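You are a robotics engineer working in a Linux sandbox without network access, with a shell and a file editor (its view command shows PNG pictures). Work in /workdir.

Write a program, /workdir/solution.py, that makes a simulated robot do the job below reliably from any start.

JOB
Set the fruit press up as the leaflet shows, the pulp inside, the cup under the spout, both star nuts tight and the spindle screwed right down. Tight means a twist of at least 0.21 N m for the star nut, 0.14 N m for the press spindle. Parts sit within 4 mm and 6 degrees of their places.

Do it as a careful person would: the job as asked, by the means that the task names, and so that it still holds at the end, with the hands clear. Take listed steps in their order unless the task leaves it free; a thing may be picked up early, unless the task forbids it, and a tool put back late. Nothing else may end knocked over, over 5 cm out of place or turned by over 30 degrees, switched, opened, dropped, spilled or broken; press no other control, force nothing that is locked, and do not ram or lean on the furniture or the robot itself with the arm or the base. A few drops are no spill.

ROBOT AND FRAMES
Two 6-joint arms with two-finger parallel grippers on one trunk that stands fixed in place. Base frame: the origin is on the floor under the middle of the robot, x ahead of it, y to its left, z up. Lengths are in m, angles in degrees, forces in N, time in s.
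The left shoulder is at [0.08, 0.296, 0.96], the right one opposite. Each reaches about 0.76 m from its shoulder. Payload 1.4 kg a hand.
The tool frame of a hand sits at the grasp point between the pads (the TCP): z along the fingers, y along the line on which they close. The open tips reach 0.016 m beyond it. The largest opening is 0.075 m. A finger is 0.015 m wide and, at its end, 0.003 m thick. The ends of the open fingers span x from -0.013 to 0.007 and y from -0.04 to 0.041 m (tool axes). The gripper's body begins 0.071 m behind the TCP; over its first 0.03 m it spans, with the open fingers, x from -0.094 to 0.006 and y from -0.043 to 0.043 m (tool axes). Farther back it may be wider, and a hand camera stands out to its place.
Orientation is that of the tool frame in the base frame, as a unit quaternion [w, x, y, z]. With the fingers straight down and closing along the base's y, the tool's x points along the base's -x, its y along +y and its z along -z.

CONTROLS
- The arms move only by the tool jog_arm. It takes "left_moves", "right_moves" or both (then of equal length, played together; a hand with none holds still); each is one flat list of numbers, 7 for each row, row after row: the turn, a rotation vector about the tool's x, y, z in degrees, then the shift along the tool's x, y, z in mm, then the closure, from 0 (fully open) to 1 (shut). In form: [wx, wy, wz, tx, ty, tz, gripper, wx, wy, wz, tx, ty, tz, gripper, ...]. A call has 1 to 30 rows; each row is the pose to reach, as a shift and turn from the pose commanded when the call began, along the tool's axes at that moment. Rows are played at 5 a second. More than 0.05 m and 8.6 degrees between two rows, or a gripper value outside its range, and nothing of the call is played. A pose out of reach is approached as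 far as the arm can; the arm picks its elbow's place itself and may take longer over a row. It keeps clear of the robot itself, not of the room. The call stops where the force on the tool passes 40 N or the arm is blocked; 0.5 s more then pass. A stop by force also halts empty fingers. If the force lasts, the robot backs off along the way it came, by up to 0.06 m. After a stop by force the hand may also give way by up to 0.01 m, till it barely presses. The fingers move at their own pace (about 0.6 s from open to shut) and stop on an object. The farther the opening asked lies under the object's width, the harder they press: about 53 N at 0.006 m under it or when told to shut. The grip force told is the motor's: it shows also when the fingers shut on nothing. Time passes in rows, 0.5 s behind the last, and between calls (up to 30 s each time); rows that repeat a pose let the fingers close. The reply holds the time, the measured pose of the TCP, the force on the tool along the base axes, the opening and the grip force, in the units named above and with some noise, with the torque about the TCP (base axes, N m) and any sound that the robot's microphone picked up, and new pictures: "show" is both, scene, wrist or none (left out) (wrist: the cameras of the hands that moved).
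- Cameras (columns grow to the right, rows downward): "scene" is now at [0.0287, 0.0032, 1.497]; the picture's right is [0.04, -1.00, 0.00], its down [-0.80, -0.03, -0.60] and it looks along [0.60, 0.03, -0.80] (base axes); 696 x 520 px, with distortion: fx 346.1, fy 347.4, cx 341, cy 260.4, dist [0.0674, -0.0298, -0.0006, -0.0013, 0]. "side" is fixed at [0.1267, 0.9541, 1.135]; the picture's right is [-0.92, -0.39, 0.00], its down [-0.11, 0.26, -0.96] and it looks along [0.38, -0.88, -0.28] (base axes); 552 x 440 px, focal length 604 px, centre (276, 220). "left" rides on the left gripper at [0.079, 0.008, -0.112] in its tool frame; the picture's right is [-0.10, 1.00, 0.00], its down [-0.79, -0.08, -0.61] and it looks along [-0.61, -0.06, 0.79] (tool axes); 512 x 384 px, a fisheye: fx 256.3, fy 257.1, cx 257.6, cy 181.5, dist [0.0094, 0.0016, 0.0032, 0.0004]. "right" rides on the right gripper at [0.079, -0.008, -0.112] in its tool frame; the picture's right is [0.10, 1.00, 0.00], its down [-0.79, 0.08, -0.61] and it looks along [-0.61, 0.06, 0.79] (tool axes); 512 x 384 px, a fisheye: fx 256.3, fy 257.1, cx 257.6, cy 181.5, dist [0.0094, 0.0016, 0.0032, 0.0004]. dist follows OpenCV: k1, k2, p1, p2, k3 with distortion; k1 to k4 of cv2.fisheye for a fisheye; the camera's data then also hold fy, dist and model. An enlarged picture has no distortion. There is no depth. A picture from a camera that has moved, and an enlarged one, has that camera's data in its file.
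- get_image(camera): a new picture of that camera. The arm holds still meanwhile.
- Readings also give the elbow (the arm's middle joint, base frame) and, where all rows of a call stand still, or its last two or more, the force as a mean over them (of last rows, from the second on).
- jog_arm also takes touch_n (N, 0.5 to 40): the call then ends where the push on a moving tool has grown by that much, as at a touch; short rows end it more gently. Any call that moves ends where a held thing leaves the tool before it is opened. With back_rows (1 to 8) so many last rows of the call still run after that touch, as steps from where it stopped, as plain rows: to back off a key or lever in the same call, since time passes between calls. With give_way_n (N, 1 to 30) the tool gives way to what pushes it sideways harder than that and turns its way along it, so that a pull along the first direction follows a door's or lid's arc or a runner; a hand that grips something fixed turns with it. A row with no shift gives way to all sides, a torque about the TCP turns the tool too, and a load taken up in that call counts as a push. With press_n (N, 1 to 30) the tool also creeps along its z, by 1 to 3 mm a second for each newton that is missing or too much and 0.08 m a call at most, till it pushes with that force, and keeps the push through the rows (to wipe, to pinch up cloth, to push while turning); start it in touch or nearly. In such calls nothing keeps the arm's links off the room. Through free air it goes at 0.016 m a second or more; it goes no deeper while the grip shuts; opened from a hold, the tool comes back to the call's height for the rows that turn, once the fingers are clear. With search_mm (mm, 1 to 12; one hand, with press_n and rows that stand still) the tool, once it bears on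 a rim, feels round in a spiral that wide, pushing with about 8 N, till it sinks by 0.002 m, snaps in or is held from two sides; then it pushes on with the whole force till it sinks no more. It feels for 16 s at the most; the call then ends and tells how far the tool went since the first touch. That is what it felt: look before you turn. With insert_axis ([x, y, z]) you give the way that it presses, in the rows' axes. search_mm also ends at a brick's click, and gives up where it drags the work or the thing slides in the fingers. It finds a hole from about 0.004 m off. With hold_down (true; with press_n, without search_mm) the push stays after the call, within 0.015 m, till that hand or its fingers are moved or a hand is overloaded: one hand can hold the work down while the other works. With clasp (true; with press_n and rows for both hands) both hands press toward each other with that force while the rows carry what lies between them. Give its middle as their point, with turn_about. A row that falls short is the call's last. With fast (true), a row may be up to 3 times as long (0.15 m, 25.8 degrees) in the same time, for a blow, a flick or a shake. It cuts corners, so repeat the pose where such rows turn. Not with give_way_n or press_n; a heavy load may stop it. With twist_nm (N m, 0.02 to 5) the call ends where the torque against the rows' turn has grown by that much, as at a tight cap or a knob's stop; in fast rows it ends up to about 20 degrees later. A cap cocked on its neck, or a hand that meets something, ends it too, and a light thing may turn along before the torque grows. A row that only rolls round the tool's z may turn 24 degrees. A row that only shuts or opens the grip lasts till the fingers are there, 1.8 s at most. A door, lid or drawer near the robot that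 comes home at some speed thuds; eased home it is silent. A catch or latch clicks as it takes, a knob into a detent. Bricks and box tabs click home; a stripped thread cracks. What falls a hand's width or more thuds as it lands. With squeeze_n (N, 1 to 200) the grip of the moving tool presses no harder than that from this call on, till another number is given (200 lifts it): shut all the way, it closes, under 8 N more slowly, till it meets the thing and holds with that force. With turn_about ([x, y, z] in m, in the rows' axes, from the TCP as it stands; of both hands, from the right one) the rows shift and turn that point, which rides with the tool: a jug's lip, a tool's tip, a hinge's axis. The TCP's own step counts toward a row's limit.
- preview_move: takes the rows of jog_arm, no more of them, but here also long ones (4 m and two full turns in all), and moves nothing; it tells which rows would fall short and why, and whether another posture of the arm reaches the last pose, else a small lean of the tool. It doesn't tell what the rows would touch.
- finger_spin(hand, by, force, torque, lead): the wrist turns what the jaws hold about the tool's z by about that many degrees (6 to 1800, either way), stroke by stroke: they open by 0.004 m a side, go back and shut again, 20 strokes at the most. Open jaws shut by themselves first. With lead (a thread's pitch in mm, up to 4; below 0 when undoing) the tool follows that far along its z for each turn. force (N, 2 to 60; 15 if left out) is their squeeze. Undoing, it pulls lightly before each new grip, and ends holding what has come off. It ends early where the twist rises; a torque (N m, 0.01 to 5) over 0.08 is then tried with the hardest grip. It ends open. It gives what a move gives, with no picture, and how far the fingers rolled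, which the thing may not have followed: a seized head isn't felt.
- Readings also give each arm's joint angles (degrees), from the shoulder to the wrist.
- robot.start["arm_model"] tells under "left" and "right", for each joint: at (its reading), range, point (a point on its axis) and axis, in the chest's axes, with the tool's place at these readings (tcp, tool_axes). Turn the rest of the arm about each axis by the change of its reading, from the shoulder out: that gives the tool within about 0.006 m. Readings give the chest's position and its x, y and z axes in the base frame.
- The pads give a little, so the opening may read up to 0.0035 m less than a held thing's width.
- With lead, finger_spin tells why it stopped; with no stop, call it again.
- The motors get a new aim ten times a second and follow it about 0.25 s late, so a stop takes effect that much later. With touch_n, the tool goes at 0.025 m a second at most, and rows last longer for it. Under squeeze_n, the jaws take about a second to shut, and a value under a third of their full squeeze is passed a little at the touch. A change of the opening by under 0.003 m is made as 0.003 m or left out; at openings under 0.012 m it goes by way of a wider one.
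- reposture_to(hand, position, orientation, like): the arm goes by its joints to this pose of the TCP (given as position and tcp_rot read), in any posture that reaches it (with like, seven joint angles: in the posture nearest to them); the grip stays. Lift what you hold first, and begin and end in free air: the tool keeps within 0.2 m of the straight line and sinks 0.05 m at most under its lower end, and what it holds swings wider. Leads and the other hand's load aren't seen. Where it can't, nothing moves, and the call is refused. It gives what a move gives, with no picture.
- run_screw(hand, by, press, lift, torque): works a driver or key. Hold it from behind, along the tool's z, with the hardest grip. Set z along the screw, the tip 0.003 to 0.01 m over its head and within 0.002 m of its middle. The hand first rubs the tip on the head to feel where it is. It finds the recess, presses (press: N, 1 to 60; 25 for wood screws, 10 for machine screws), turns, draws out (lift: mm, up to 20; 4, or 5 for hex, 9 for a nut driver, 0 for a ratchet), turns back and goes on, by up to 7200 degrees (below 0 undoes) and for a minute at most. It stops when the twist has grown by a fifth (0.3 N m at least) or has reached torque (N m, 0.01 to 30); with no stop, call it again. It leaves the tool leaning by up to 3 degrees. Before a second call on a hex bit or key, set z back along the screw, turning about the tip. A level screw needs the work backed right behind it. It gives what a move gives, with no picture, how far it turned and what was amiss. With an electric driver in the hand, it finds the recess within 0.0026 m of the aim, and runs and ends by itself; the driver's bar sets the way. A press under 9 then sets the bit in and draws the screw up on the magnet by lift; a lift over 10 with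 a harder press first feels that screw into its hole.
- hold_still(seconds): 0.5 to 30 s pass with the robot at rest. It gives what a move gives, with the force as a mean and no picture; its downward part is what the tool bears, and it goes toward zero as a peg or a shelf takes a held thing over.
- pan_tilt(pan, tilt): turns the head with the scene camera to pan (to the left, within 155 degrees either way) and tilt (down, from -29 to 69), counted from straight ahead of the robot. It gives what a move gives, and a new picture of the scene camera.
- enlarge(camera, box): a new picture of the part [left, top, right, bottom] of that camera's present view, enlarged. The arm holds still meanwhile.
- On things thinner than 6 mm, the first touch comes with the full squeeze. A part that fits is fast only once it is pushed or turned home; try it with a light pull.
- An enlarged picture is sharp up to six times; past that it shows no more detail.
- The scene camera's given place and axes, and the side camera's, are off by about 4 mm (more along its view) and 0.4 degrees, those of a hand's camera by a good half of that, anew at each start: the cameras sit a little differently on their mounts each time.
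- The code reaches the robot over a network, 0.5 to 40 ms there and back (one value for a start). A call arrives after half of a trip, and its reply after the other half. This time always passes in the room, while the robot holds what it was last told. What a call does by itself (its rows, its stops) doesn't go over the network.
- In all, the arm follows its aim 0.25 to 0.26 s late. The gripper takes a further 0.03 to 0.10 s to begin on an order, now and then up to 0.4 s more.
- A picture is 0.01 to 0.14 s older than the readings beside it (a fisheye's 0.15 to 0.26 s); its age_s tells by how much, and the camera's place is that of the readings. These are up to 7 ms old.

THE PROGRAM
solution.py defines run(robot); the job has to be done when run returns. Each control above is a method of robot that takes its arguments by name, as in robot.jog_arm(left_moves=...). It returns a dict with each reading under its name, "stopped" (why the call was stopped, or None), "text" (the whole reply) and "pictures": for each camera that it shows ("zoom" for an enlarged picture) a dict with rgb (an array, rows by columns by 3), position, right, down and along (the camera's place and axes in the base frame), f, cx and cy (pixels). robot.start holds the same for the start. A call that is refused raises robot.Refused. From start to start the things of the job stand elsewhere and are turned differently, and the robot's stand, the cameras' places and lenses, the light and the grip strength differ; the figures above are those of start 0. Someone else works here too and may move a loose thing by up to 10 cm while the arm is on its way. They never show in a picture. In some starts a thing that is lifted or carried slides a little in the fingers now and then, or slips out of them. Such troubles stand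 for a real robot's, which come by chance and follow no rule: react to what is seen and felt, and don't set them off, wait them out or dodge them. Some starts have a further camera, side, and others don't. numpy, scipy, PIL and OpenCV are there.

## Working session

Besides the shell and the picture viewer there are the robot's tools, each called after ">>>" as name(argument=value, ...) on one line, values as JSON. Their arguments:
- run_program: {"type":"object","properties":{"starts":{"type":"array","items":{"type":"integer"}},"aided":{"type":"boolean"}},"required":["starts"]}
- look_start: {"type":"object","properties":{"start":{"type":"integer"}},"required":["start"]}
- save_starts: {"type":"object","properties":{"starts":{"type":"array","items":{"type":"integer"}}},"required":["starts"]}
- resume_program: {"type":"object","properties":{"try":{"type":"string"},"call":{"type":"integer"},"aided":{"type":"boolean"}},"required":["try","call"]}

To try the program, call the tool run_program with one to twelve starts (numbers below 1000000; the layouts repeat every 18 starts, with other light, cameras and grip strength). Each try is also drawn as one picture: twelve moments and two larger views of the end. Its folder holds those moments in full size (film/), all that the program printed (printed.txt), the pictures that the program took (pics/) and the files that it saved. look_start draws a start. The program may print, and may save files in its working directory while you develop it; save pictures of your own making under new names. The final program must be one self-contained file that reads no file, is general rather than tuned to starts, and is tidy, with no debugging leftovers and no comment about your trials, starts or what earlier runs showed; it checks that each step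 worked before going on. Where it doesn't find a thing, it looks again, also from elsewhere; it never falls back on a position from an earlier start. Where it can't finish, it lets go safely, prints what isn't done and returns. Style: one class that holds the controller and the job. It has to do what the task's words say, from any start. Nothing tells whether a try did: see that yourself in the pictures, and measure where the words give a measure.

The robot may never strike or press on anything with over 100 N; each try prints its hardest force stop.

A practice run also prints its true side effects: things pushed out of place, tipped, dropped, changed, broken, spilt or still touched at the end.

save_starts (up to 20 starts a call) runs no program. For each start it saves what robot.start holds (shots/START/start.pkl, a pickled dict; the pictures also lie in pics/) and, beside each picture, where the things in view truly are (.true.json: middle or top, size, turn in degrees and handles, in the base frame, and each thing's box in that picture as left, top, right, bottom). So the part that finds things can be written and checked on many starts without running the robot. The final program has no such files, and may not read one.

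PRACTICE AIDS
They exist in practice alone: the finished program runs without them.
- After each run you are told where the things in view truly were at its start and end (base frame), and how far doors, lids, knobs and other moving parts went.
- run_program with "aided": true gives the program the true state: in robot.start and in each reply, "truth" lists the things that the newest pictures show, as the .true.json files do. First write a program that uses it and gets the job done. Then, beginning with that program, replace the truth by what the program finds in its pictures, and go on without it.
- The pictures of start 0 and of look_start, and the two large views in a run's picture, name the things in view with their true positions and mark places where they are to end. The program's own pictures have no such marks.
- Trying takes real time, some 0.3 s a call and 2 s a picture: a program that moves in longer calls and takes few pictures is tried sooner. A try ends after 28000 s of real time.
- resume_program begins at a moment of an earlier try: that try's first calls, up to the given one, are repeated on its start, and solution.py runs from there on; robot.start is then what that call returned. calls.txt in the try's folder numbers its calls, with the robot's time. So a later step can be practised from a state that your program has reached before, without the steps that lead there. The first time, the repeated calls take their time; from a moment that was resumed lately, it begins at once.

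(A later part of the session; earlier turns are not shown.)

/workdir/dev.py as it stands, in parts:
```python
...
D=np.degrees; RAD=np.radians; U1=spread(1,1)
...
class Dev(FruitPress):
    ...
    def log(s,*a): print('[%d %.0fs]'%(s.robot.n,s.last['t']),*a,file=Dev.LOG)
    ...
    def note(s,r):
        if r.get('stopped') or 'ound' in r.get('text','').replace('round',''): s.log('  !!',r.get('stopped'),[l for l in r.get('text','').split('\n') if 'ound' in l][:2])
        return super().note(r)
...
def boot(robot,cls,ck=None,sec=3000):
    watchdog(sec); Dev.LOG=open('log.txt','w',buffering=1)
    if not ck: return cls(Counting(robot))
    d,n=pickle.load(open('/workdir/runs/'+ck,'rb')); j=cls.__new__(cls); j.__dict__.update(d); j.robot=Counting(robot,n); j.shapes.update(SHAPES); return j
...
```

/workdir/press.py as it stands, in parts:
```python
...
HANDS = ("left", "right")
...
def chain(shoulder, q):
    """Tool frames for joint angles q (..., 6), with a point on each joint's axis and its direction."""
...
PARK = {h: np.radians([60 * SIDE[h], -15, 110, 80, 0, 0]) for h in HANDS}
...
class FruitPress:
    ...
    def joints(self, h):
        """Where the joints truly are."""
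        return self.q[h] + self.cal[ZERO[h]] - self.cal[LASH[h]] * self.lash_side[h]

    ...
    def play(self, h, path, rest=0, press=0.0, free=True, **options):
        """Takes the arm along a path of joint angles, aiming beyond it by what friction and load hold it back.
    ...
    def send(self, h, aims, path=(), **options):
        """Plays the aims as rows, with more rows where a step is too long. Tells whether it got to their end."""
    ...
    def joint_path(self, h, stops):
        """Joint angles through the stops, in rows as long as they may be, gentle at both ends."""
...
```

```bash
cd /workdir; cat src/i_handle.py src/j_screw.py src/k_job.py
```

```text
    # ------------------------------------------------------------ taking and putting

    def close(self, h, squeeze):
        """Shuts the jaws until they stand still; gives their gap."""
        self.opening[h] = 0.0
        for _ in range(6):
            before = self.gap(h)
            self.send(h, [self.aim[h]] * 2, squeeze_n=squeeze)
            if self.last[h + "_grasp_force"] > 0.6 * min(squeeze, 30) or abs(self.gap(h) - before) < 0.2:
                break
        return self.gap(h)

    def look_at(self, h, name):
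        """Measures a thing with the hand's camera. Tells whether it is where it was thought to be."""
        whole = "rack" if name in self.racked else name
        pic = self.picture(h, np.vstack([self.bounds(name, margin=0.025), self.bounds(whole)]))
        if name in self.seated:
            self.sight_base(pic)
        T, share = self.measure(pic, whole, self.place[whole], doubt((5, 5, 2), (0.4, 0.4, 2)) / (1 + 8 * (name in self.seated)))
        if share > 0.5:
            self.put(whole, T)
        return share > 0.5

    def forget(self, name):
        for register in (self.place, self.racked, self.seated):
            register.pop(name, None)

    def take(self, name, plan):
        h, grip = plan["hand"], plan["grip"]

        def goal():
            return self.place[name] @ plan["take"] @ grip["pose"]

        self.opening[h] = grip["opening"]
        self.go(h, self.joints_at(h, raised(goal(), HOVER)))
        if not self.look_at(h, name):
            self.doubtful.add(name)
            raise RuntimeError(f"the {name} is not where it was")
        self.glide(h, raised(goal(), HOVER - 12), rest=0)
        self.glide(h, goal(), 9)
        self.settle(h, goal() @ shift(*PAD), spread((1.5, 1.5, 1.2), 2), shift(*PAD))
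        off = inv(self.tool(h) @ shift(*PAD)) @ goal() @ shift(*PAD)
        gap = self.close(h, SQUEEZE.get(kind_of(name), 40))
        if not max(-5, -0.7 * grip["width"]) < gap - grip["width"] < 3:
            self.set_opening(h, grip["opening"])
            self.doubtful.add(name)
            raise RuntimeError(f"the fingers missed the {name}")
        off = frame(off[:3, 3] * [1, 0, 1], rot(rotvec(off) * [0, 1, 0]))
        self.held = {"name": name, "hand": h, "weight": WEIGHT.get(kind_of(name), 0.3), "gap": gap, "opening": grip["opening"],
                     "grip": shift(*PAD) @ off @ inv(grip["pose"] @ shift(*PAD))}
        self.forget(name)
        self.glide(h, raised(self.tool(h), HOVER), 10, rest=0, free=False)

    def held_frame(self):
        return self.tool(self.held["hand"]) @ self.held["grip"]

    def look_in_hand(self, target, loose=1.0):
        """Measures the held thing, and the press if that is where it goes, in one picture."""
        h, name = self.held["hand"], self.held["name"]
        P = self.bounds(name, self.held_frame(), 0.005)
        pic = self.picture(h, P if target.get("loose") else np.vstack([P, apply(self.place["base"], around(0.062, RING_TOP * MM))]))
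        if not target.get("loose") and not self.sight_base(pic) and not self.sight_base(self.picture(h, self.bounds("base"))):
            raise RuntimeError("the press is not where it was")
        tool, prior = self.tool(h), self.held_frame()
        for scale in (loose, 3.0):
            covariance = doubt(scale * np.array([1.5, 1.0, 1.5]), scale * np.array([0.8, 2.5, 0.8]), tool, prior[:3, 3] - apply(tool, PAD * MM))
            T, share = self.measure(pic, name, prior, covariance)
            if share > 0.5:
                self.held["grip"] = inv(tool) @ T
                return

    def lower(self, target):
        """Brings the held thing into its place, and gives its frame there."""
        h, name = self.held["hand"], self.held["name"]
        plan = self.ways_to_put(h, name, target, [{"pose": inv(self.held["grip"]), "opening": self.held["opening"]}], 1.5)[0]
        if not plan:
            raise RuntimeError(f"the {name} cannot be put down as it is held")

        def part_at(offset):
            return self.beside(target, offset) @ plan["put"]

        def tool_at(offset):
            return part_at(offset) @ inv(self.held["grip"])

        def sink_to(z):
            self.glide(h, tool_at((0, 0, z)), 4, free=False, press=0.5)
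            return (self.held_frame()[2, 3] - part_at((0, 0, z))[2, 3]) / MM < 3

        over = (0, 0, target["entry"] + 3)
        tolerance = spread((target["play"], target["play"], 1.2), (1.2, 1.2, 1.5 if self.shape_of(name)["period"] else 20))
        self.go(h, self.joints_at(h, tool_at(plan["approach"][0])))
        self.look_in_hand(target)
        for offset in plan["approach"][1:]:
            self.glide(h, tool_at(offset), 7, rest=0)
        for attempt in range(5):
            self.glide(h, tool_at(over), 7)
            self.look_in_hand(target, 0.4)
            self.settle(h, part_at(over), tolerance, self.held["grip"])
            inside = max(plan["drop"], target["entry"] - 6)
            entered = sink_to(inside)
            if not entered and attempt:
                circle = [tool_at((*p[:2], inside - 2)) for p in around(1.0 + 0.6 * attempt, 0, n=10)]
                self.play(h, self.joints_at(h, circle), free=False, press=1.0)
                entered = sink_to(inside)
            if entered and (inside == plan["drop"] or sink_to(plan["drop"])):
                return part_at((0, 0, 0))
            self.loosen_base()
        raise RuntimeError(f"the {name} does not go in")

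    def release(self, T):
        """Lets the held thing go, which then is expected at T, and draws the hand back."""
        h, name, opening = self.held["hand"], self.held["name"], self.held["opening"]
        self.place[name], self.held = T, None
        self.set_opening(h, opening)
        self.withdraw(h)

    def withdraw(self, h, height=30):
        """Takes the hand straight up, or back along its fingers where that leaves more room."""
        T = self.tool(h)
        ways = [raised(T, height), raised(T, height / 2) @ shift(z=-height / 2), T @ shift(z=-height), raised(T, height / 3), T]
        for goal in ways:
            path = self.line_to(h, goal, 9)
            clear = self.clearance(h, [self.joints(h), *path], self.opening[h], carried=self.carried(h))
            if self.room_in_joints(h, path).min() > 0 and clear[1:].min() > min(clear[0], 0) - 1.5 * MM:
                return self.play(h, path, 3)

    def sits(self, h, name):
        """Looks whether a thing just let go is in its place."""
        expected = self.place[name]
        pic = self.picture(h, np.vstack([self.bounds(name, margin=0.01), apply(self.place["base"], around(0.062, RING_TOP * MM))]))
        self.loosen_base()
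        self.sight_base(pic)
        T, share = self.measure(pic, name, expected, doubt((1.5, 1.5, 2.5), (1.5, 1.5, 1)))
        off = gap_to(expected, T)
        return share > 0.45 and norm(off[:3]) < 3.5 * MM and norm(off[3:]) < math.radians(5)

    # ------------------------------------------------------------ screwing

    def sweep(self, name):
        """The hand and grip that can turn a seated thing farthest, and the turns at which their stroke begins and ends."""
        yaws, best = np.arange(360, 0, -7.5), (-np.inf,)
        turnings = np.array([spun(2, a) for a in yaws])
        top = self.place[name]
        stops = np.array([top, raised(top, THREADS[kind_of(name)][0] - self.seated[name][2, 3] / MM), raised(top, 22)])
        for h, grip in itertools.product(HANDS, GRIPS[kind_of(name)][4:15]):
            tools, openings = stops[None] @ turnings[:, None] @ grip["pose"], np.full(len(yaws), grip["opening"])
            free = np.tile(self.efforts(h, tools[:, :2], openings, [name]) < 1.3, 2)
            entries = np.tile(self.efforts(h, tools[:, 2:], openings, [name]), 2)
            for first in np.flatnonzero(free[:len(yaws)]):
                n = min(np.argmin(free[first:]), 25)
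                entry = np.argmin(entries[first:first + n])
                if n > 4 and entries[first + entry] < 2:
                    best = max(best, (n - 12 * grip["cost"], h, grip, yaws[first] - 7.5 * np.array([0, entry, n - 1])), key=lambda b: b[0])
        if len(best) == 1:
            raise RuntimeError(f"the {name} cannot be reached for turning")
        return best[1:]

    def twist(self, h, name):
        """The torque about a thing's axis with which the motors turn it clockwise, their friction included."""
        lever = self.tool(h)[:3, 3] - self.place[name][:3, 3]
        return self.last[h + "_ft_torque"][2] + np.cross(lever, self.last[h + "_force"])[2]

    def sink(self, name, z):
        """Notes the height of a screwed part."""
        self.seated[name] = frame((*self.seated[name][:2, 3], max(z, THREADS[kind_of(name)][0]) * MM))
        self.put_base(self.place["base"])

    def sight_screw(self, h, name):
        """Measures the press anew and gives the height of the screwed part, if it is seen."""
        self.loosen_base()
        pic = self.picture(h, self.bounds(name, margin=0.05))
        if not self.sight_base(pic):
            raise RuntimeError("the press is not where it was")
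        T, share = self.measure(pic, name, self.place[name], doubt((0.3, 0.3, 2), 0.5))
        return (T[2, 3] - self.table) / MM if share > 0.4 else None

    def screw(self, name):
        """Runs a nut or the spindle down, stroke by stroke with a light grip, and then tightens it."""
        end, pitch, torque = THREADS[kind_of(name)]
        h, grip, (first, entry, last) = self.sweep(name)

        def tool_at(yaw):
            return self.place[name] @ spun(2, yaw) @ grip["pose"]

        def swing(to, lead=0.0, rest=3, **options):
            start = entry + wrap(heading((inv(self.place[name]) @ self.tool(h))[:3, 1]) - 90 - entry)
            steps = np.linspace(0, 1, math.ceil(abs(to - start) / 7.5) + 1)[1:]
            tools = [raised(tool_at(start + (to - start) * t), -lead * t) for t in steps]
            return self.play(h, self.joints_at(h, tools), rest, **options)

        def grasp(squeeze):
            if not -5 < self.close(h, squeeze) - grip["width"] < 1.5:
                raise RuntimeError(f"the fingers missed the {name}")

        def tighten():
            swing(first)
            swing(first - 12)
            friction, yaw = max(0.1, self.twist(h, name)), first - 12
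            grasp(60)
            while yaw > max(last, first - 90) and self.twist(h, name) - friction < torque:
                yaw -= float(np.clip((torque + friction - self.twist(h, name)) / 0.12, 0.8, 3))
                self.play(h, [self.joints_at(h, tool_at(yaw))], 2, free=False)
            tight = self.twist(h, name) - friction >= torque
            swing(yaw + 4, rest=1, free=False)
            self.set_opening(h, grip["opening"])
            return tight

        self.opening[h] = grip["opening"]
        self.go(h, self.joints_at(h, raised(tool_at(entry), 22)))
        self.sight_screw(h, name)
        self.glide(h, tool_at(entry), 6, rest=0)
        for stroke in range(math.ceil(16 * 360 / (first - last))):
            swing(first)
            if stroke % 4 == 3:
                seen = self.sight_screw(h, name)
                self.sink(name, self.seated[name][2, 3] / MM if seen is None else (seen + self.seated[name][2, 3] / MM) / 2)
            self.settle(h, tool_at(first) @ shift(*PAD), spread((3, 3, 1.8), 3), shift(*PAD), 2)
            grasp(18)
            lead = pitch * (first - last) / 360
            free = swing(last, lead, 1, free=False, press=1.0, twist_nm=0.1)
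            self.set_opening(h, grip["opening"])
            self.sink(name, self.seated[name][2, 3] / MM - lead * free)
            if not free and tighten():
                break
        else:
            raise RuntimeError(f"the {name} does not get tight")
        swing(entry)
        self.glide(h, raised(tool_at(entry), 22), 7)
        seen = self.sight_screw(h, name)
        if seen is not None and seen > end + 3:
            raise RuntimeError(f"the {name} is stuck before it is right down")
        self.sink(name, end)

    # ------------------------------------------------------------ the job

    def inspect(self, name, point, within=0.07):
        """Searches for a thing near a point of the table with a hand's camera."""
        for h in sorted(HANDS, key=lambda h: norm(point - self.shoulder[h])):
            Q = self.viewpoints(h, point + 0.02 * UP, (0.2, 0.3), [name])
            if len(Q):
                self.go(h, Q[np.argmax(np.minimum(self.room_in_joints(h, Q), 15) + self.random.random(len(Q)))], 5)
                pic = self.picture(h, point + np.vstack([around(within + 0.03, 0), around(within + 0.03, 0.04)]))
                return self.search([pic], [name], 1.0, np.linalg.norm((self.ground - point)[:, :2], axis=1) < within)
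        return False

    def find(self, name):
        """Looks for a thing on the table: from the head, then with the hands where it was and where the head cannot see."""
        last = self.place.get(name)
        self.forget(name)
        for h in HANDS:
            self.park(h)
        self.overview()
        spots = [self.bounds(name).mean(0)] if self.search(self.tiles(), [name], 0.95) else []
        spots += [self.bounds(name, last).mean(0)] if last is not None else []
        spots += [np.array([x, y, 0]) for x, ys in ((0.22, (0, 0.15, -0.15, 0.3, -0.3)), (0.62, (0, 0.2, -0.2))) for y in ys]
        for k, spot in enumerate(spots):
            self.forget(name)
            if self.inspect(name, np.r_[spot[:2], self.table], 0.11 if k else 0.06):
                self.doubtful.discard(name)
                return
        raise RuntimeError(f"the {name} is not to be found")

    def recover(self):
        """Draws the hands back after a mishap and makes sure of the press."""
        for h in HANDS:
            if np.abs(self.joints(h) - PARK[h]).max() > math.radians(10):
                if not self.carried(h) and self.opening[h] == 0:
                    self.set_opening(h, min(self.gap(h) + 14, FULL_OPENING))
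                self.withdraw(h, 40)
                self.park(h)
        self.overview()
        self.loosen_base(1.0, 0.5)
        if not self.sight_base(self.picture("scene", self.bounds("base"))):
            raise RuntimeError("the press base is not to be seen")

    def move(self, name, target):
        """Takes a thing one move nearer to the target. Tells whether it is there."""
        if name not in self.place or name in self.doubtful:
            self.find(name)
        plan, stop = self.choose(name, target)
        self.take(name, plan)
        T = self.lower(stop)
        self.release(T)
        if not stop.get("loose"):
            self.seated[name] = stop["pose"]
            self.put_base(self.place["base"])
            self.sits(plan["hand"], name)
        return stop is target

    def fit(self, name, target):
        for _ in range(4):
            try:
                if self.move(name, target):
                    return
            except RuntimeError as trouble:
                print(trouble)
                self.recover()
                if self.held or kind_of(name) == "stave":
                    raise
        raise RuntimeError(f"the {name} is not in its place")

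    def fit_stave(self, slot):
        options = [(plans[0]["effort"], name) for name in self.racked for plans in [self.plans(name, slot)] if plans]
        self.fit(min(options)[1] if options else next(iter(self.racked)), slot)

    def fit_screw(self, name, target):
        self.fit(name, target)
        self.screw(name)

    def prepare(self):
        self.survey()
        for h in HANDS:
            self.calibrate(h)
        self.doubtful.add("spindle")

    def steps(self):
        yield "survey", self.prepare
        for name in ("strainer", "parcel"):
            yield name, lambda: self.fit(name, SEATS[name])
        for slot in self.slot_order():
            yield "stave", lambda: self.fit_stave(slot)
        for name in ("hoop", "plate", "beam"):
            yield name, lambda: self.fit(name, SEATS[name])
        for name, stud in zip(("nut0", "nut1"), STUDS):
            yield name, lambda: self.fit_screw(name, stud)
        yield "spindle", lambda: self.fit_screw("spindle", SEATS["spindle"])
        yield "cup", lambda: self.fit("cup", SEATS["cup"])
```

```bash
cd /workdir; cat dev.py; cat tmp/ed.py; cat tmp/fits.py; cat tmp/off.py; cat tmp/t2.py; ls runs | tail -20; cat solution.py
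```

```text
import os
os.environ['OPENBLAS_NUM_THREADS']='1'
import sys,pickle,time,faulthandler,traceback; sys.path.insert(0,'/workdir')
import press
from press import *
cv2.setNumThreads(1)
np.set_printoptions(suppress=True,linewidth=200,precision=2)
D=np.degrees; RAD=np.radians; U1=spread(1,1)
def watchdog(sec): faulthandler.dump_traceback_later(sec,exit=True,file=open('watchdog.txt','w'))
def slim(p): return {k:v for k,v in p.items() if not isinstance(k,tuple) and k!='colours'}
class Counting:
    def __init__(s,robot,n=0): s._r=robot; s.start=robot.start; s.Refused=robot.Refused; s.n=n
    def __getattr__(s,k):
        f=getattr(s._r,k)
        def g(**kw):
            s.n+=1; return f(**kw)
        return g
def f1(v): return ' '.join('%.1f'%x for x in np.ravel(v))
class Dev(FruitPress):
    """logs everything"""
    LOG=None; pics=[]
    def log(s,*a): print('[%d %.0fs]'%(s.robot.n,s.last['t']),*a,file=Dev.LOG)
    def picture(s,c,P=None):
        p=super().picture(c,P); p['n']=s.robot.n; return p
    def keep(s,pic,tag,model,T,prior,bl):
        E=seen_edges(pic,model,T,bl); pic.setdefault('marks',[]).append(pixels(pic,apply(T,E[:,:3])))
        im=pic['rgb'][:,:,::-1].copy()
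        for U,c in zip(pic['marks'],[(255,255,0),(0,255,0),(255,0,255)]*5):
            for u in U-.5: cv2.circle(im,(int(u[0]*8),int(u[1]*8)),6,c,-1,cv2.LINE_AA,3)
        os.makedirs('fit',exist_ok=True); cv2.imwrite('fit/%04d.jpg'%pic.get('n',0),im)
        pickle.dump((slim(pic),tag,model,prior,T,bl),open('fit/%04d_%s.pkl'%(pic.get('n',0),tag),'wb'))
    def sight_base(s,pic,*a,**k):
        e,_=s.apparent_base(pic,s.cal); f0=pic['frame']; b0=s.place['base']; ok=super().sight_base(pic,*a,**k)
        s.log('  base',pic['camera'],ok,'share %.2f'%s.share,'moved',f1(gap_to(e,f0@inv(pic['frame'])@s.place['base'])/U1),'| base',f1(gap_to(b0,s.place['base'])[[0,1,2,5]]/U1[[0,1,2,5]]))
        s.keep(pic,'base',s.model_of('base'),s.place['base'],e,s.blockers(pic,*s.parts_of('base'))); return ok
    def measure(s,pic,name,prior,cov,*a,**k):
        T,sh=super().measure(pic,name,prior,cov,*a,**k); s.log('  measure',name,'%.2f'%sh,f1(gap_to(prior,T)/U1))
        s.keep(pic,name,s.model_of(name),T,(prior,cov),s.blockers(pic,*s.parts_of(name))); return T,sh
    def glide(s,h,T,*a,**k):
        pt=s.held['grip'] if s.held else np.eye(4); d=gap_to(s.tool(h),T); ok=super().glide(h,T,*a,**k)
        if k.get('rest',3): s.log('  glide',f1(d[:3]*1e3),'err',f1(gap_to(T@pt,s.tool(h)@pt)/U1),'F',f1(s.last[h+'_force']),s.last['stopped'] or '')
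        return ok
    def settle(s,h,goal,tol,point=np.eye(4),*a,**k):
        n=s.robot.n; e=gap_to(goal,s.tool(h)@point)/U1; ok=super().settle(h,goal,tol,point,*a,**k); s.robot.n>n and s.log('  settle',ok,s.robot.n-n,f1(e),'->',f1(gap_to(goal,s.tool(h)@point)/U1)); return ok
    def close(s,h,sq):
        n=s.robot.n; g=super().close(h,sq); s.log('  close',s.robot.n-n,'gap %.1f'%g,s.last[h+'_grasp_force']); return g
    def note(s,r):
        if r.get('stopped') or 'ound' in r.get('text','').replace('round',''): s.log('  !!',r.get('stopped'),[l for l in r.get('text','').split('\n') if 'ound' in l][:2])
        return super().note(r)
    def save(s,tag):
        d={k:v for k,v in s.__dict__.items() if k!='robot'}; d['lens']={c:slim(p) for c,p in s.lens.items()}
        os.makedirs('ck',exist_ok=True); pickle.dump((d,s.robot.n),open(f'ck/{tag}.pkl','wb')); s.log('CHECKPOINT',tag,'cpu %.0f'%time.process_time())
def boot(robot,cls,ck=None,sec=3000):
    watchdog(sec); Dev.LOG=open('log.txt','w',buffering=1)
    if not ck: return cls(Counting(robot))
    d,n=pickle.load(open('/workdir/runs/'+ck,'rb')); j=cls.__new__(cls); j.__dict__.update(d); j.robot=Counting(robot,n); j.shapes.update(SHAPES); return j
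def tilt_of(g): return round(math.degrees(math.atan2(np.hypot(*g['pose'][:2,2]),-g['pose'][2,2])))
def say(p): return f"{p['hand']} tilt {tilt_of(p['grip'])} w {p['grip']['width']} drop {p['drop']} via {p['approach'][0]} effort {p['effort']:.1f}"
def _twist(s,h,name):
    M=FruitPress.twist(s,h,name)
    if getattr(s,'_tn',0)!=s.robot.n: s._tn=s.robot.n; s.log('  twist %.2f'%M,'yaw %.1f'%heading((inv(s.place[name])@s.tool(h))[:3,1]),'off',f1(apply(inv(s.place[name])@s.tool(h),PAD*MM)*1e3),'gap %.1f'%s.gap(h))
    return M
Dev.twist=_twist
def _ss(s,h,name):
    z=FruitPress.sight_screw(s,h,name); s.log('  screw seen',z,'counted %.1f'%(s.seated[name][2,3]/MM)); return z
Dev.sight_screw=_ss
def _sw(s,name):
    r=FruitPress.sweep(s,name); s.log('sweep',name,r[0],tilt_of(r[1]),r[2]); return r
Dev.sweep=_sw
def _wrap(fn,fmt):
    def w(s,*a,**k):
        r=getattr(FruitPress,fn)(s,*a,**k); s.log(fmt(s,r,*a,**k)); return r
    setattr(Dev,fn,w)
def slotno(t): return next((f'slot{i}' for i,x in enumerate(SLOTS) if x is t),'spot' if t.get('loose') else 'seat')
_wrap('choose',lambda s,r,name,t:f"CHOOSE {name} -> {slotno(r[1])} {say(r[0])} at {f1(s.place[name][:2,3]*1e3)}")
_wrap('sits',lambda s,r,h,name:f"SITS {name} {r}")
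_wrap('inspect',lambda s,r,name,p,*a:f"inspect {name} {f1(p[:2]*1e3)} {r} "+(f1(s.place[name][:3,3]*1e3) if r else ''))
def go_on(j,skip=0,last=99,only=None):
    import itertools
    done=getattr(j,'done',0); k=0
    try:
        for name,step in j.steps():
            if name=='stave': k=3+sum(kind_of(n)=='stave' for n in j.seated)
            else: k={'survey':0,'strainer':1,'parcel':2,'hoop':13,'plate':14,'beam':15,'nut0':16,'nut1':17,'spindle':18,'cup':19}[name]
            if k<done and name!='stave' or only and name not in only: continue
            if k>last: break
            step(); j.done=k+1; j.save('%02d'%k)
        for h in HANDS: j.park(h)
        j.overview(); j.picture('scene',j.bounds('base',margin=.03)); j.log('END')
    except Exception as e:
        j.log('FAILED',traceback.format_exc()[-700:])
        try: j.picture('scene',j.bounds('base',margin=.1))
        except Exception: pass
def sub(path,a,b,count=1):
    path='/workdir/src/'+path if '/' not in path else path
    s=open(path).read(); assert a in s,(path,a); open(path,'w').write(s.replace(a,b,count))
def cut(path,a,b,new):
    path='/workdir/src/'+path if '/' not in path else path
    s=open(path).read(); i=s.index(a); k=s.index(b,i) if b else len(s); open(path,'w').write(s[:i]+new+s[k:])
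import sys,glob,cv2,numpy as np
# fits.py run scale ncols n1 n2 ...
run,sc,nc=sys.argv[1],float(sys.argv[2]),int(sys.argv[3]); ims=[]
for n in sys.argv[4:]:
    r,n=(n.split(':') if ':' in n else (run,n))
    f=sorted(glob.glob(f'/workdir/runs/*{r}/pics/*.png'),key=lambda p:int(p.split('/')[-1].split('_')[0]))[int(n):] if int(n)<0 else glob.glob(f'/workdir/runs/*{r}/fit/{int(n):04d}.jpg')
    im=cv2.resize(cv2.imread(f[0]),None,fx=sc,fy=sc,interpolation=cv2.INTER_AREA); cv2.putText(im,n,(3,14),0,.5,(0,0,255),2); ims.append(im)
h=max(i.shape[0] for i in ims); w=max(i.shape[1] for i in ims); g=np.zeros((h*-(-len(ims)//nc),w*nc,3),np.uint8)
for k,i in enumerate(ims): g[k//nc*h:k//nc*h+i.shape[0],k%nc*w:k%nc*w+i.shape[1]]=i
cv2.imwrite('/workdir/tmp/m.png',g)
from fake import *
from multiprocessing import Pool
cv2.setNumThreads(1)
FOUND=pickle.load(open('/workdir/tmp/found.pkl','rb'))
def world(k):
    j=FruitPress(Fake(k)); pl,j.shapes['leaflet'],j.ground,j.table=FOUND[k]; j.place=dict(pl); j.racked={f"stave{k}":k for k in range(10)}; j.calibrated=set(HANDS); return j
def tilt_of(g): return round(math.degrees(math.atan2(np.hypot(*g['pose'][:2,2]),-g['pose'][2,2])))
def say(P): return '--' if not P else f"{P[0]['hand'][0]}{tilt_of(P[0]['grip'])}{'e' if P[0]['grip']['width']==24 else ''}/{P[0]['drop']}:{P[0]['effort']:.1f}"
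def sit(j,n,t): j.seated[n]=t['pose']; j.racked.pop(n,None); j.place[n]=j.place['base']@t['pose']
from off import *
import t as tt
def two(k):
    j=world(k); out=f'{k}'
    for n in ('strainer','parcel'): sit(j,n,SEATS[n])
    for i in range(10): sit(j,f'stave{i}',SLOTS[i])
    for n,t in [(n,SEATS[n]) for n in ('hoop','plate','beam')]+[('nut0',STUDS[0]),('nut1',STUDS[1]),('spindle',SEATS['spindle']),('cup',SEATS['cup'])]:
        try:
            if n in j.place:
                plan,tg=j.choose(n,t); out+=f' {n}:'+say([plan])
                if tg is not t: j.place[n]=tg['pose']; out+='>'+say(j.plans(n,t))
        except RuntimeError: out+=f' {n}:XXX'
        sit(j,n,t)
        if kind_of(n) in THREADS:
            try: h,g,y=j.sweep(n); out+=f'({h[0]}{tilt_of(g)} {y[0]-y[2]:.0f})'
            except RuntimeError: out+='(XXX)'
            j.sink(n,0)
    return out
if __name__=='__main__':
    p=Pool(2)
    for o in p.imap(tt.one,[0,2,7,10,15,16]): print(o,flush=True)
    for o in p.imap(two,range(18)): print(o,flush=True)
006_start17
007_start4
008_start12
008_start8
009_start12
009_start8
010_start4
011_start0
011_start4
012_start0
013_start4
014_start4
015_start4
016_start4
017_start4
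018_start4
019_start3
019_start5
019_start8
020_start4
import sys; sys.path.insert(0,'/workdir')
from dev import *
def run(robot):
    j=boot(robot,Dev,'018_start4/ck/tight.pkl',1200); h='left'; n='nut0'; j.doubtful=set()
    h,g,(first,entry,last)=j.sweep(n)
    def T(y): return j.place[n]@spun(2,y)@g['pose']
    def est():
        r=j.last; J=jacobian(j.shoulder[h],j.q[h],j.read[h][:3,3]); return j.q[h]-J.T@np.r_[r[h+'_force'],r[h+'_ft_torque']]/JOINT_STIFFNESS
    def show(tag): j.log(tag,'q',D(j.q[h]),'est',D(est()),'aim',D(j.aim[h]),'F',j.last[h+'_force'],j.last[h+'_ft_torque'],j.last['stopped'] or '')
    def probe():
        a=j.aim[h]; qs=[]
        for s in (1,-1):
            d=s*RAD([1,2,-2,2,2,2]); j.send(h,[a+d]*3+[a+d*.7,a+d*.4]+[a]*3); qs.append(j.q[h]); show('  probe')
        j.log('TRUE aim',D(np.mean(qs,0)+j.lag[h][:,0]),'mine',D(a)); j.aim[h]=np.mean(qs,0)+j.lag[h][:,0]
    Dev.find_aim=lambda s,h: (setattr(s,'aim',dict(s.aim,**{h:s.q[h]})))
    j.lag={k:np.stack([np.radians([0, -0.25, -0.15, 0, 0, 0]), JOINT_FRICTION], 1) for k in HANDS}
    show('start'); probe(); probe()
    j.play(h,j.joints_at(h,[raised(T(entry-y),22) for y in range(7,60,7)]),3,touch_n=0.5); show('touch stop'); j.note(robot.hold_still(seconds=.6)); show('held'); probe()
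    j.glide(h,raised(T(entry),22))
    for rep in range(2):
        j.glide(h,T(entry),6); j.close(h,18); j.play(h,j.joints_at(h,[T(entry-y) for y in range(7,60,7)]),1,free=False,twist_nm=.1); show('twist stop')
        j.note(robot.hold_still(seconds=.6)); show('held'); j.set_opening(h,45); show('open'); j.note(robot.hold_still(seconds=.6)); show('held')
        j.send(h,[j.joints_at(h,raised(j.tools_at(h,j.aim[h]+j.cal[ZERO[h]]),22))-j.cal[ZERO[h]]]*3); probe(); j.glide(h,raised(T(entry),22))
```

View /workdir/start0/pics/000_scene.png

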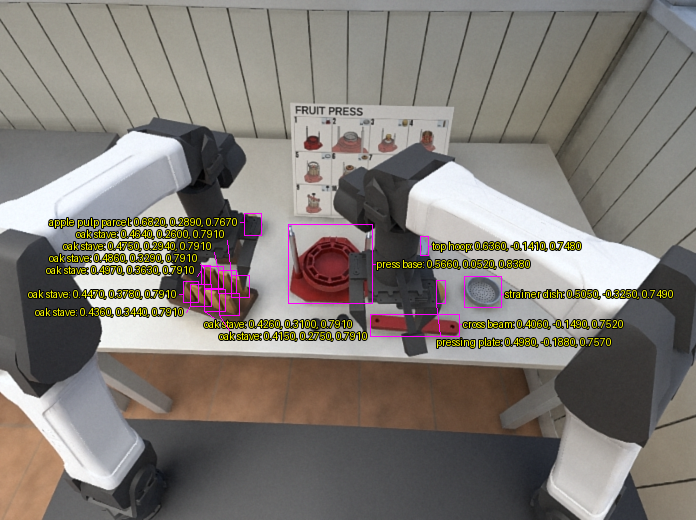

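```bash
cd /workdir; grep -n -A60 'CHECKPOINT 13' runs/019_start3/log.txt | cut -c1-170 | head -120; ls runs/019_start3; ls runs/019_start3/film
```

```text
248:[309 681s] CHECKPOINT 13 cpu 159
249-[309 681s] CHOOSE plate -> seat right tilt 18 w 25.5 drop 0 via (0, 0, 54) effort 0.8 at 379.2 -269.7
250-[311 688s]   measure plate 0.91 1.4 0.2 -1.6 -0.0 0.1 0.0
251-[313 691s]   glide 1.7 1.4 -31.2 err 0.1 -0.5 0.4 -0.0 -0.1 -0.1 F 0.9 -2.1 3.8 
252-[314 693s]   close 1 gap 25.4 32.0
253-[317 700s]   base right False share 0.46 moved 0.0 0.0 0.0 0.0 0.0 0.0 | base 0.0 0.0 0.0 0.0
254-[319 701s]   base right True share 0.59 moved -0.4 0.9 0.1 0.0 0.0 -0.0 | base -0.1 0.3 0.1 0.0
255-[319 701s]   measure plate 0.75 -0.6 -0.1 0.2 0.2 -0.4 0.0
256-[320 704s]   glide 0.8 1.3 -12.6 err 0.4 0.0 -0.3 -0.1 -0.1 -0.1 F 1.6 0.4 2.3 
257-[321 704s]   base right False share 0.45 moved 0.0 0.0 0.0 0.0 0.0 0.0 | base 0.0 0.0 0.0 0.0
258-[323 705s]   base right True share 0.60 moved -0.2 0.3 0.0 0.0 0.0 -0.0 | base -0.1 0.1 0.0 -0.0
259-[323 705s]   measure plate 0.83 0.3 -0.1 0.3 -0.1 0.1 0.0
260-[325 708s]   settle True 2 0.8 -0.4 -0.4 -0.2 -0.0 -0.1 -> 0.6 0.4 0.1 0.0 0.1 -1.6
261-[326 710s]   glide -0.6 -0.5 -9.1 err -0.5 -0.2 -0.2 -0.1 0.2 -0.3 F 9.1 5.0 1.9 
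262-[327 713s]   glide 0.4 0.1 -30.4 err -0.9 -0.3 -0.5 0.0 -0.1 -0.1 F 2.2 1.1 5.9 
263-[330 716s]   base right True share 0.53 moved 0.2 -0.2 0.1 0.0 0.0 -0.0 | base 0.1 -0.1 -0.1 -0.0
264-[330 716s]   measure plate 0.83 -1.6 -0.4 0.7 -0.1 -0.3 0.0
265-[330 716s] SITS plate True
266-[330 716s] CHECKPOINT 14 cpu 162
267-[330 716s] CHOOSE beam -> seat right tilt 18 w 30 drop 0 via (0, 0, 44) effort 1.1 at 276.4 -332.4
268-[332 723s]   measure beam 0.89 -1.6 -1.0 -0.1 0.0 0.0 -0.1
269-[334 726s]   glide 2.1 -0.7 -30.6 err 0.5 -0.3 -1.2 0.1 -0.0 -0.1 F -0.8 -1.6 2.7 
270-[335 728s]   settle True 1 0.5 -0.3 -1.2 0.1 -0.0 -0.1 -> 0.4 -0.0 -0.5 0.2 0.1 0.0
271-[336 730s]   close 1 gap 29.8 32.4
272-[339 736s]   base right True share 0.80 moved 0.5 0.6 0.0 0.1 -0.0 -0.1 | base 0.1 0.1 0.1 -0.1
273-[339 736s]   measure beam 0.76 -0.1 -0.3 -0.2 -0.8 0.1 0.2
274-[340 738s]   glide 2.1 2.4 -8.6 err 0.7 -2.2 -1.2 -0.5 0.3 -0.2 F 10.1 4.0 0.0 
275-[341 738s]   base right True share 0.79 moved 0.2 0.1 0.0 0.0 0.0 -0.0 | base 0.1 0.0 -0.0 -0.0
276-[341 738s]   measure beam 0.77 -0.2 0.1 0.0 0.0 0.0 0.1
277-[345 744s]   settle True 4 0.4 -2.1 -1.2 -0.5 0.3 -0.0 -> -0.4 -0.2 -0.5 0.2 0.5 0.0
278-[346 746s]   glide 0.2 0.2 -8.5 err -0.6 -0.9 -3.8 -0.4 0.4 -0.1 F 11.2 3.3 -0.6 
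279-[347 749s]   glide 0.4 0.7 -19.2 err -0.7 -0.7 0.5 -0.2 0.2 -0.0 F 1.4 -0.3 3.2 
280-[350 752s]   base right True share 0.78 moved -0.4 -0.1 0.0 0.0 -0.0 0.0 | base -0.2 -0.1 -0.1 0.0
281-[350 752s]   measure beam 0.94 -0.6 -0.4 0.4 0.0 -0.1 0.0
282-[350 752s] SITS beam True
283-[350 752s] CHECKPOINT 15 cpu 163
284-[350 752s] CHOOSE nut0 -> seat right tilt 24 w 29 drop 0 via (0, 0, 25) effort 0.7 at 285.3 98.5
285-[353 760s]   measure nut0 0.63 -0.2 0.9 1.8 0.1 -0.0 0.0
286-[355 764s]   glide 0.2 0.9 -32.2 err -1.6 2.0 1.1 0.6 0.5 0.3 F 0.2 1.0 3.7 
287-[358 768s]   settle True 3 -1.7 2.1 1.2 0.6 0.5 0.3 -> -0.5 -0.9 1.0 -0.2 0.0 -0.1
288-[359 770s]   close 1 gap 28.2 32.3
289-[362 777s]   base right True share 0.55 moved -0.0 -0.6 -0.4 -0.0 -0.0 -0.0 | base -0.0 -0.2 0.0 -0.0
290-[362 777s]   measure nut0 0.59 1.5 0.6 0.4 -1.0 3.9 -0.0
291-[363 779s]   glide -4.5 0.8 -19.2 err 0.0 0.5 2.6 0.1 -0.2 0.1 F 7.8 2.5 2.4 
292-[364 779s]   base right True share 0.56 moved -0.1 -0.5 -0.5 -0.0 0.0 -0.0 | base -0.0 -0.1 0.0 -0.0
293-[364 779s]   measure nut0 0.59 0.2 0.1 -0.0 -0.1 0.2 0.0
294-[369 787s]   settle True 5 0.3 1.0 2.9 0.0 0.0 0.1 -> 0.7 0.5 1.0 -0.6 0.0 1.6
295-[370 789s]   glide -0.8 -0.5 -10.0 err 0.2 0.6 1.6 0.1 -0.1 0.5 F 7.4 3.8 3.9 
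296-[373 792s]   base right True share 0.56 moved 0.0 -0.0 -0.2 -0.0 -0.0 0.0 | base 0.0 -0.0 -0.0 0.0
297-[373 792s]   measure nut0 0.63 0.4 0.3 0.3 -0.0 0.1 -0.0
298-[373 792s] SITS nut0 True
299-[373 792s] sweep nut0 right 6 [315.  202.5 135. ]
300-[375 796s]   base right True share 0.69 moved -0.4 0.2 -0.2 0.0 -0.0 -0.0 | base -0.2 0.0 -0.0 -0.0
301-[375 796s]   measure nut0 0.54 -0.1 0.2 0.5 -0.0 -0.0 -0.0
302-[375 796s]   screw seen 191.52420029373417 counted 191.0
303-[378 804s]   close 1 gap 28.5 15.2
304-[382 824s]   close 1 gap 28.5 16.2
305-[386 841s]   close 1 gap 28.5 16.3
306-[390 858s]   base right True share 0.63 moved -0.7 -0.8 -0.2 -0.0 0.0 0.0 | base -0.3 -0.3 -0.0 0.0
307-[390 858s]   measure nut0 0.61 0.1 0.2 0.0 -0.1 0.1 -0.0
308-[390 858s]   screw seen 189.21236778079987 counted 189.1
calls.txt
ck
film
film.png
fit
log.txt
pics
printed.txt
solution.py
watchdog.txt
00_0s.png
01_29s.png
02_71s.png
03_124s.png
04_167s.png
05_264s.png
06_338s.png
07_468s.png
08_577s.png
09_710s.png
10_976s.png
11_1044s.png
```

```bash
cd /workdir; grep -rhi -B1 -A3 'reposture' runs/*/calls.txt runs/*/printed.txt 2>/dev/null | cut -c1-420 | head -30; echo; cut -c1-260 runs/020_start4/log.txt | head -50
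```

```text
[173 480s] sweep nut0 left 12 [232.5 142.5  52.5]
[173 480s] start q [-39.39  37.11  56.01  73.28   1.29  -0.65] est [-39.22  35.74  53.33  55.67   1.87   0.13] aim [-39.01  38.42  54.82  74.07   0.07   3.19] F [-10.3, 7.3, -5.1] [-0.02, -0.07, 0.11] 
[174 482s]   probe q [-38.75  38.7   54.57  74.8    1.35   0.52] est [-38.59  38.91  54.99  77.59   1.2   -0.22] aim [-39.01  38.42  54.82  74.07   0.07   3.19] F [1.5, -1.5, 0.8] [0.09, -0.03, -0.12] 
[175 484s]   probe q [-39.37  37.9   55.98  72.9   -0.09  -0.47] est [-39.18  37.84  55.81  72.     1.12   0.18] aim [-39.01  38.42  54.82  74.07   0.07   3.19] F [-1.3, 0.1, -0.5] [-0.15, -0.02, 0.06] 
[175 484s] TRUE aim [-39.06  38.05  55.12  73.85   0.63   0.02] mine [-39.01  38.42  54.82  74.07   0.07   3.19]
[176 486s]   probe q [-38.72  39.12  53.69  75.08   1.51   0.68] est [-39.03  39.99  55.24  84.94  -0.    -0.09] aim [-39.06  38.05  55.12  73.85   0.63   0.02] F [6.4, -3.6, 3.2] [0.1, 0.01, -0.06] 
[177 488s]   probe q [-39.25  38.25  55.51  73.55  -0.31  -0.37] est [-39.12  37.37  53.81  62.61   0.68   0.21] aim [-39.06  38.05  55.12  73.85   0.63   0.02] F [-6.6, 4.7, -3.3] [-0.14, -0.01, 0.06] 
[177 488s] TRUE aim [-38.98  38.44  54.45  74.31   0.6    0.15] mine [-39.06  38.05  55.12  73.85   0.63   0.02]
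[178 488s]   !! stopped in row 2 (left hand): the force on the tool changed by as much as was asked; the commanded pose now lies on the row's line, as far along as the tool got []
[178 490s] touch stop q [-39.34  38.11  55.75  73.46  -0.11   1.16] est [-39.56  37.91  55.58  73.03  -0.83   0.44] aim [-39.34  38.11  55.75  73.46  -0.11   1.16] F [0.3, 0.9, -0.7] [-0.01, -0.01, -0.09] stopped in row 2 (left hand): the force on the tool cha
[178 491s] held q [-39.35  38.14  55.7   73.49  -0.06   0.76] est [-39.24  38.22  55.83  74.31   0.1    0.21] aim [-39.34  38.11  55.75  73.46  -0.11   1.16] F [0.4, -0.5, 0.3] [0.02, 0.0, -0.1] 
[179 493s]   probe q [-38.96  38.7   55.29  73.86   0.34   0.57] est [-39.07  39.77  57.08  84.54  -0.55  -0.02] aim [-39.34  38.11  55.75  73.46  -0.11   1.16] F [6.5, -4.6, 3.9] [0.13, 0.03, -0.06] 
[180 495s]   probe q [-39.63  37.73  56.66  72.83  -0.84  -0.45] est [-39.44  36.5   54.59  60.42   0.06   0.23] aim [-39.34  38.11  55.75  73.46  -0.11   1.16] F [-7.4, 5.2, -4.4] [-0.1, -0.02, 0.08] 
[180 495s] TRUE aim [-39.29  37.96  55.83  73.35  -0.25   0.06] mine [-39.34  38.11  55.75  73.46  -0.11   1.16]
[181 496s]   glide 4.9 6.4 7.6 err -1.4 -0.0 -0.9 0.0 0.3 -0.3 F -0.1 0.5 -4.1 
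[182 498s]   glide 1.4 0.0 -21.1 err 1.3 -0.2 1.3 0.2 -0.2 0.0 F 7.4 -6.4 3.9 
[183 501s]   close 1 gap 29.2 14.4
[184 501s]   !! stopped in row 4 (left hand): the torque grew by the amount asked; the commanded pose is now the measured one []
[184 502s] twist stop q [-39.74  36.63  61.64  68.32   0.84   6.88] est [-39.8   36.62  61.63  68.27   0.75   5.19] aim [-39.74  36.63  61.64  68.32   0.84   6.88] F [0.6, 0.6, 0.0] [-0.03, 0.06, -0.28] stopped in row 4 (left hand): the torque grew by the amou
[184 503s] held q [-39.72  36.69  61.56  68.38   1.08   5.78] est [-39.54  36.87  61.77  69.26   2.02   4.46] aim [-39.74  36.63  61.64  68.32   0.84   6.88] F [0.5, -0.4, 0.6] [-0.08, 0.08, -0.26] 
[185 504s] open q [-39.74  36.61  61.69  68.32   1.14   4.38] est [-39.73  36.51  61.33  65.64   1.12   4.  ] aim [-39.74  36.63  61.64  68.32   0.84   6.88] F [-1.4, 1.3, -0.3] [0.0, 0.0, -0.07] 
[185 505s] held q [-39.74  36.61  61.69  68.32   1.14   4.38] est [-39.62  36.03  61.17  66.82   1.49   4.14] aim [-39.74  36.63  61.64  68.32   0.84   6.88] F [-0.9, 0.4, -1.9] [0.01, 0.0, -0.06] 
[187 508s]   probe q [-39.28  38.3   54.15  75.12   2.17   4.9 ] est [-39.44  38.93  55.22  81.69   1.03   4.38] aim [-39.7   37.54  55.11  73.95   0.83   6.92] F [4.2, -2.6, 2.4] [0.11, 0.0, -0.02] 
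[188 510s]   probe q [-39.9   37.01  56.48  73.06   0.65   3.69] est [-39.73  35.55  54.35  61.39   1.96   4.23] aim [-39.7   37.54  55.11  73.95   0.83   6.92] F [-6.9, 4.9, -5.3] [-0.14, 0.0, 0.01] 
[188 510s] TRUE aim [-39.59  37.36  55.28  73.99   1.38   4.2 ] mine [-39.7   37.54  55.11  73.95   0.83   6.92]
[189 512s]   glide 1.9 2.0 1.9 err 0.7 -1.3 1.5 -0.1 -0.3 -0.2 F -8.9 7.2 -4.9 
[190 514s]   glide -0.7 1.3 -23.5 err 0.4 -1.1 -1.5 -0.2 0.0 0.1 F 8.7 -9.2 3.2 
[191 516s]   close 1 gap 29.2 14.2
[192 516s]   !! stopped in row 3 (left hand): the torque grew by the amount asked; the commanded pose is now the measured one []
[192 517s] twist stop q [-39.55  36.55  62.2   68.     0.67   5.75] est [-39.44  36.44  62.11  67.72   1.1    4.38] aim [-39.55  36.55  62.2   68.     0.67   5.75] F [0.1, 0.2, -0.3] [-0.02, 0.06, -0.25] stopped in row 3 (left hand): the torque grew by the amo
[192 518s] held q [-39.59  36.54  62.25  67.94   1.05   4.63] est [-39.6   36.19  61.91  66.67   1.16   3.42] aim [-39.55  36.55  62.2   68.     0.67   5.75] F [-0.3, 0.9, -1.1] [-0.03, 0.04, -0.21] 
[193 520s] open q [-39.44  36.59  62.18  68.01   0.87   3.88] est [-39.14  36.73  62.26  67.93   1.48   3.63] aim [-39.55  36.55  62.2   68.     0.67   5.75] F [-0.5, -0.6, 0.5] [0.04, -0.01, -0.07] 
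[193 521s] held q [-39.44  36.59  62.15  68.03   0.87   3.88] est [-39.26  36.51  62.06  67.56   1.28   3.64] aim [-39.55  36.55  62.2   68.     0.67   5.75] F [-0.4, -0.2, -0.2] [0.03, 0.02, -0.06] 
[195 524s]   probe q [-39.18  38.19  54.62  74.71   2.07   3.75] est [-39.54  38.2   54.84  76.58   0.28   3.09] aim [-39.52  37.39  55.79  73.58   0.66   5.79] F [2.0, 0.0, 0.2] [0.12, -0.03, -0.03] 
[196 526s]   probe q [-39.67  37.26  56.23  73.     0.51   2.77] est [-39.4   36.04  54.28  61.48   1.89   3.47] aim [-39.52  37.39  55.79  73.58   0.66   5.79] F [-7.0, 4.5, -4.4] [-0.1, 0.0, 0.04] 
[196 526s] TRUE aim [-39.38  37.38  55.46  73.83   1.24   3.19] mine [-39.52  37.39  55.79  73.58   0.66   5.79]
[197 528s]   glide 0.5 2.2 2.5 err -1.0 -1.3 0.6 -0.2 0.0 -0.2 F -9.2 8.7 -4.3 
```

```bash
cd /workdir; cat > solution.py <<'EOF'
import sys; sys.path.insert(0,'/workdir')
from dev import *
def run(robot):
    j=boot(robot,Dev,None,300); h='left'
    for h in HANDS: j.play(h, j.joint_path(h, [j.joints(h), np.r_[j.joints(h)[0], PARK[h][1:]], PARK[h]]),3)
    h='left'
    for q,like in [(PARK[h],False),(PARK[h]+RAD([-20,20,0,-20,10,30]),False),(PARK[h]+RAD([-50,40,-30,-10,10,30]),True),(PARK[h]+RAD([-50,40,-30,-10,10,30]),False)]:
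        j.play(h,j.joint_path(h,[j.joints(h),q]),3)
        T=chain(j.shoulder[h],j.aim[h])[0]; kw={'like':j.last['left_joint angles']} if like else {}
        j.log('before',D(j.q[h]),D(j.aim[h]))
        try:
            r=robot.reposture_to(hand=h,position=T[:3,3].tolist(),orientation=np.roll(Rotation.from_matrix(T[:3,:3]).as_quat(),1).tolist(),**kw); j.note(r); j.log('after',D(j.q[h]),r['text'][:300])
        except robot.Refused as e: j.log('refused',e)
        j.send(h,[j.aim[h]]*3); j.log('rows',D(j.q[h]))
EOF
```

```text
(no output)
```

>>> run_program(starts=[4])

```text
start 4: the program ran to its end; ended at 28 s after 14 calls; force stops 0; side effects: none; picture: runs/021_start4/film.png
truly, at the start (base frame, m): press base middle [0.378, 0.113, 0.838], turned -91.0 degrees; oak stave middle [0.314, 0.413, 0.791], turned -97.0 degrees; oak stave middle [0.309, 0.377, 0.791], turned -97.0 degrees; oak stave middle [0.305, 0.341, 0.791], turned -97.0 degrees; oak stave middle [0.301, 0.306, 0.791], turned -97.0 degrees; oak stave middle [0.296, 0.27, 0.791], turned -97.0 degrees; oak stave middle [0.365, 0.406, 0.791], turned -97.0 degrees; oak stave middle [0.361, 0.371, 0.791], turned -97.0 degrees; oak stave middle [0.357, 0.335, 0.791], turned -97.0 degrees; oak stave middle [0.352, 0.299, 0.791], turned -97.0 degrees; oak stave middle [0.348, 0.264, 0.791], turned -97.0 degrees; strainer dish middle [0.33, -0.325, 0.749], turned -179.0 degrees; apple pulp parcel middle [0.552, 0.138, 0.767], turned -56.0 degrees; top hoop middle [0.522, -0.142, 0.748], turned -75.0 degrees; pressing plate middle [0.35, -0.091, 0.757], turned -106.0 degrees; cross beam middle [0.235, -0.151, 0.752], turned -91.0 degrees
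truly, at the end (base frame, m): press base middle [0.378, 0.113, 0.838], turned -91.0 degrees; oak stave middle [0.314, 0.413, 0.791], turned -97.0 degrees; oak stave middle [0.309, 0.377, 0.791], turned -97.0 degrees; oak stave middle [0.305, 0.341, 0.791], turned -97.0 degrees; oak stave middle [0.301, 0.306, 0.791], turned -97.0 degrees; oak stave middle [0.296, 0.27, 0.791], turned -97.0 degrees; oak stave middle [0.365, 0.406, 0.791], turned -97.0 degrees; oak stave middle [0.361, 0.371, 0.791], turned -97.0 degrees; oak stave middle [0.357, 0.335, 0.791], turned -97.0 degrees; oak stave middle [0.352, 0.299, 0.791], turned -97.0 degrees; oak stave middle [0.348, 0.264, 0.791], turned -97.0 degrees; strainer dish middle [0.33, -0.325, 0.749], turned -179.0 degrees; apple pulp parcel middle [0.552, 0.138, 0.767], turned -56.0 degrees; top hoop middle [0.522, -0.142, 0.748], turned -75.0 degrees; pressing plate middle [0.35, -0.091, 0.757], turned -106.0 degrees; cross beam middle [0.235, -0.151, 0.752], turned -91.0 degrees
```

```bash
cd /workdir; cut -c1-420 runs/021_start4/log.txt
```

```text
[3 13s] before [ 60.22 -15.33 110.14  79.88   0.24  -0.15] [ 60.67 -14.58 108.96  79.31  -0.56  -0.5 ]
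[3 14s] after [ 60.24 -15.31 110.12  79.78   0.18  -0.12] t: 13.5
left_position: [0.1482, 0.4549, 1.0106]
left_tcp_rot: [0.04, -0.502, 0.863, 0.025]
left_force: [-1.7, -4.3, -3.9]
left_ft_torque: [-0.05, 0.07, -0.06]
left_finger_gap: 0.075
left_grasp_force: 0.0
left_joint angles: [-60.2, -15.3, 0.0, 110.1, 79.9, 90.3, 0.2]
left_elbow: [0.035, 0.2572, 1.214
[4 15s] rows [ 60.29 -15.38 110.11  79.71   0.22  -0.07]
[5 18s] before [ 40.08   4.9  110.08  59.82   8.84  29.77] [ 39.63   5.81 108.87  59.4    9.65  30.14]
[5 19s] after [ 40.12   4.99 110.04  59.84   8.74  29.8 ] t: 18.7
left_position: [0.2389, 0.5119, 0.9363]
left_tcp_rot: [-0.007, -0.093, 0.992, 0.088]
left_force: [-6.5, -3.8, -2.2]
left_ft_torque: [-0.14, 0.01, 0.05]
left_finger_gap: 0.075
left_grasp_force: 0.1
left_joint angles: [-40.1, 5.0, 0.0, 110.1, 59.9, 98.8, -29.8]
left_elbow: [0.093, 0.328, 1.223
[6 20s] rows [ 40.06   4.95 109.97  59.79   8.77  29.87]
[7 23s] before [ 9.79 24.65 80.4  69.65  9.57 29.9 ] [ 9.55 26.02 78.84 70.41 10.37 30.28]
[7 23s] after [ 9.8  24.77 80.23 69.71  9.57 29.9 ] t: 23.4
left_position: [0.4128, 0.4108, 0.9575]
left_tcp_rot: [0.015, 0.17, 0.981, 0.094]
left_force: [-10.2, -0.4, -3.7]
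left_ft_torque: [-0.06, -0.07, 0.03]
left_finger_gap: 0.075
left_grasp_force: 0.1
left_joint angles: [-9.9, 24.8, 0.0, 80.2, 69.7, 99.5, -29.9]
left_elbow: [0.1891, 0.3219, 1.200
[8 25s] rows [ 9.82 24.82 80.13 69.75  9.57 29.93]
[9 26s] before [10.22 25.17 79.64 70.11  9.89 29.87] [10.57 26.15 78.7  70.6  10.59 30.3 ]
[9 27s] after [10.22 25.19 79.58 70.14  9.89 29.87] t: 27.2
left_position: [0.4127, 0.4144, 0.958]
left_tcp_rot: [0.012, 0.166, 0.981, 0.096]
left_force: [-7.7, -3.3, -2.4]
left_ft_torque: [-0.08, -0.1, 0.06]
left_finger_gap: 0.075
left_grasp_force: 0.1
left_joint angles: [-10.2, 25.3, 0.0, 79.5, 70.2, 99.9, -29.9]
left_elbow: [0.1909, 0.3229, 1.1988
[10 28s] rows [10.23 25.2  79.57 70.14  9.89 29.88]
```

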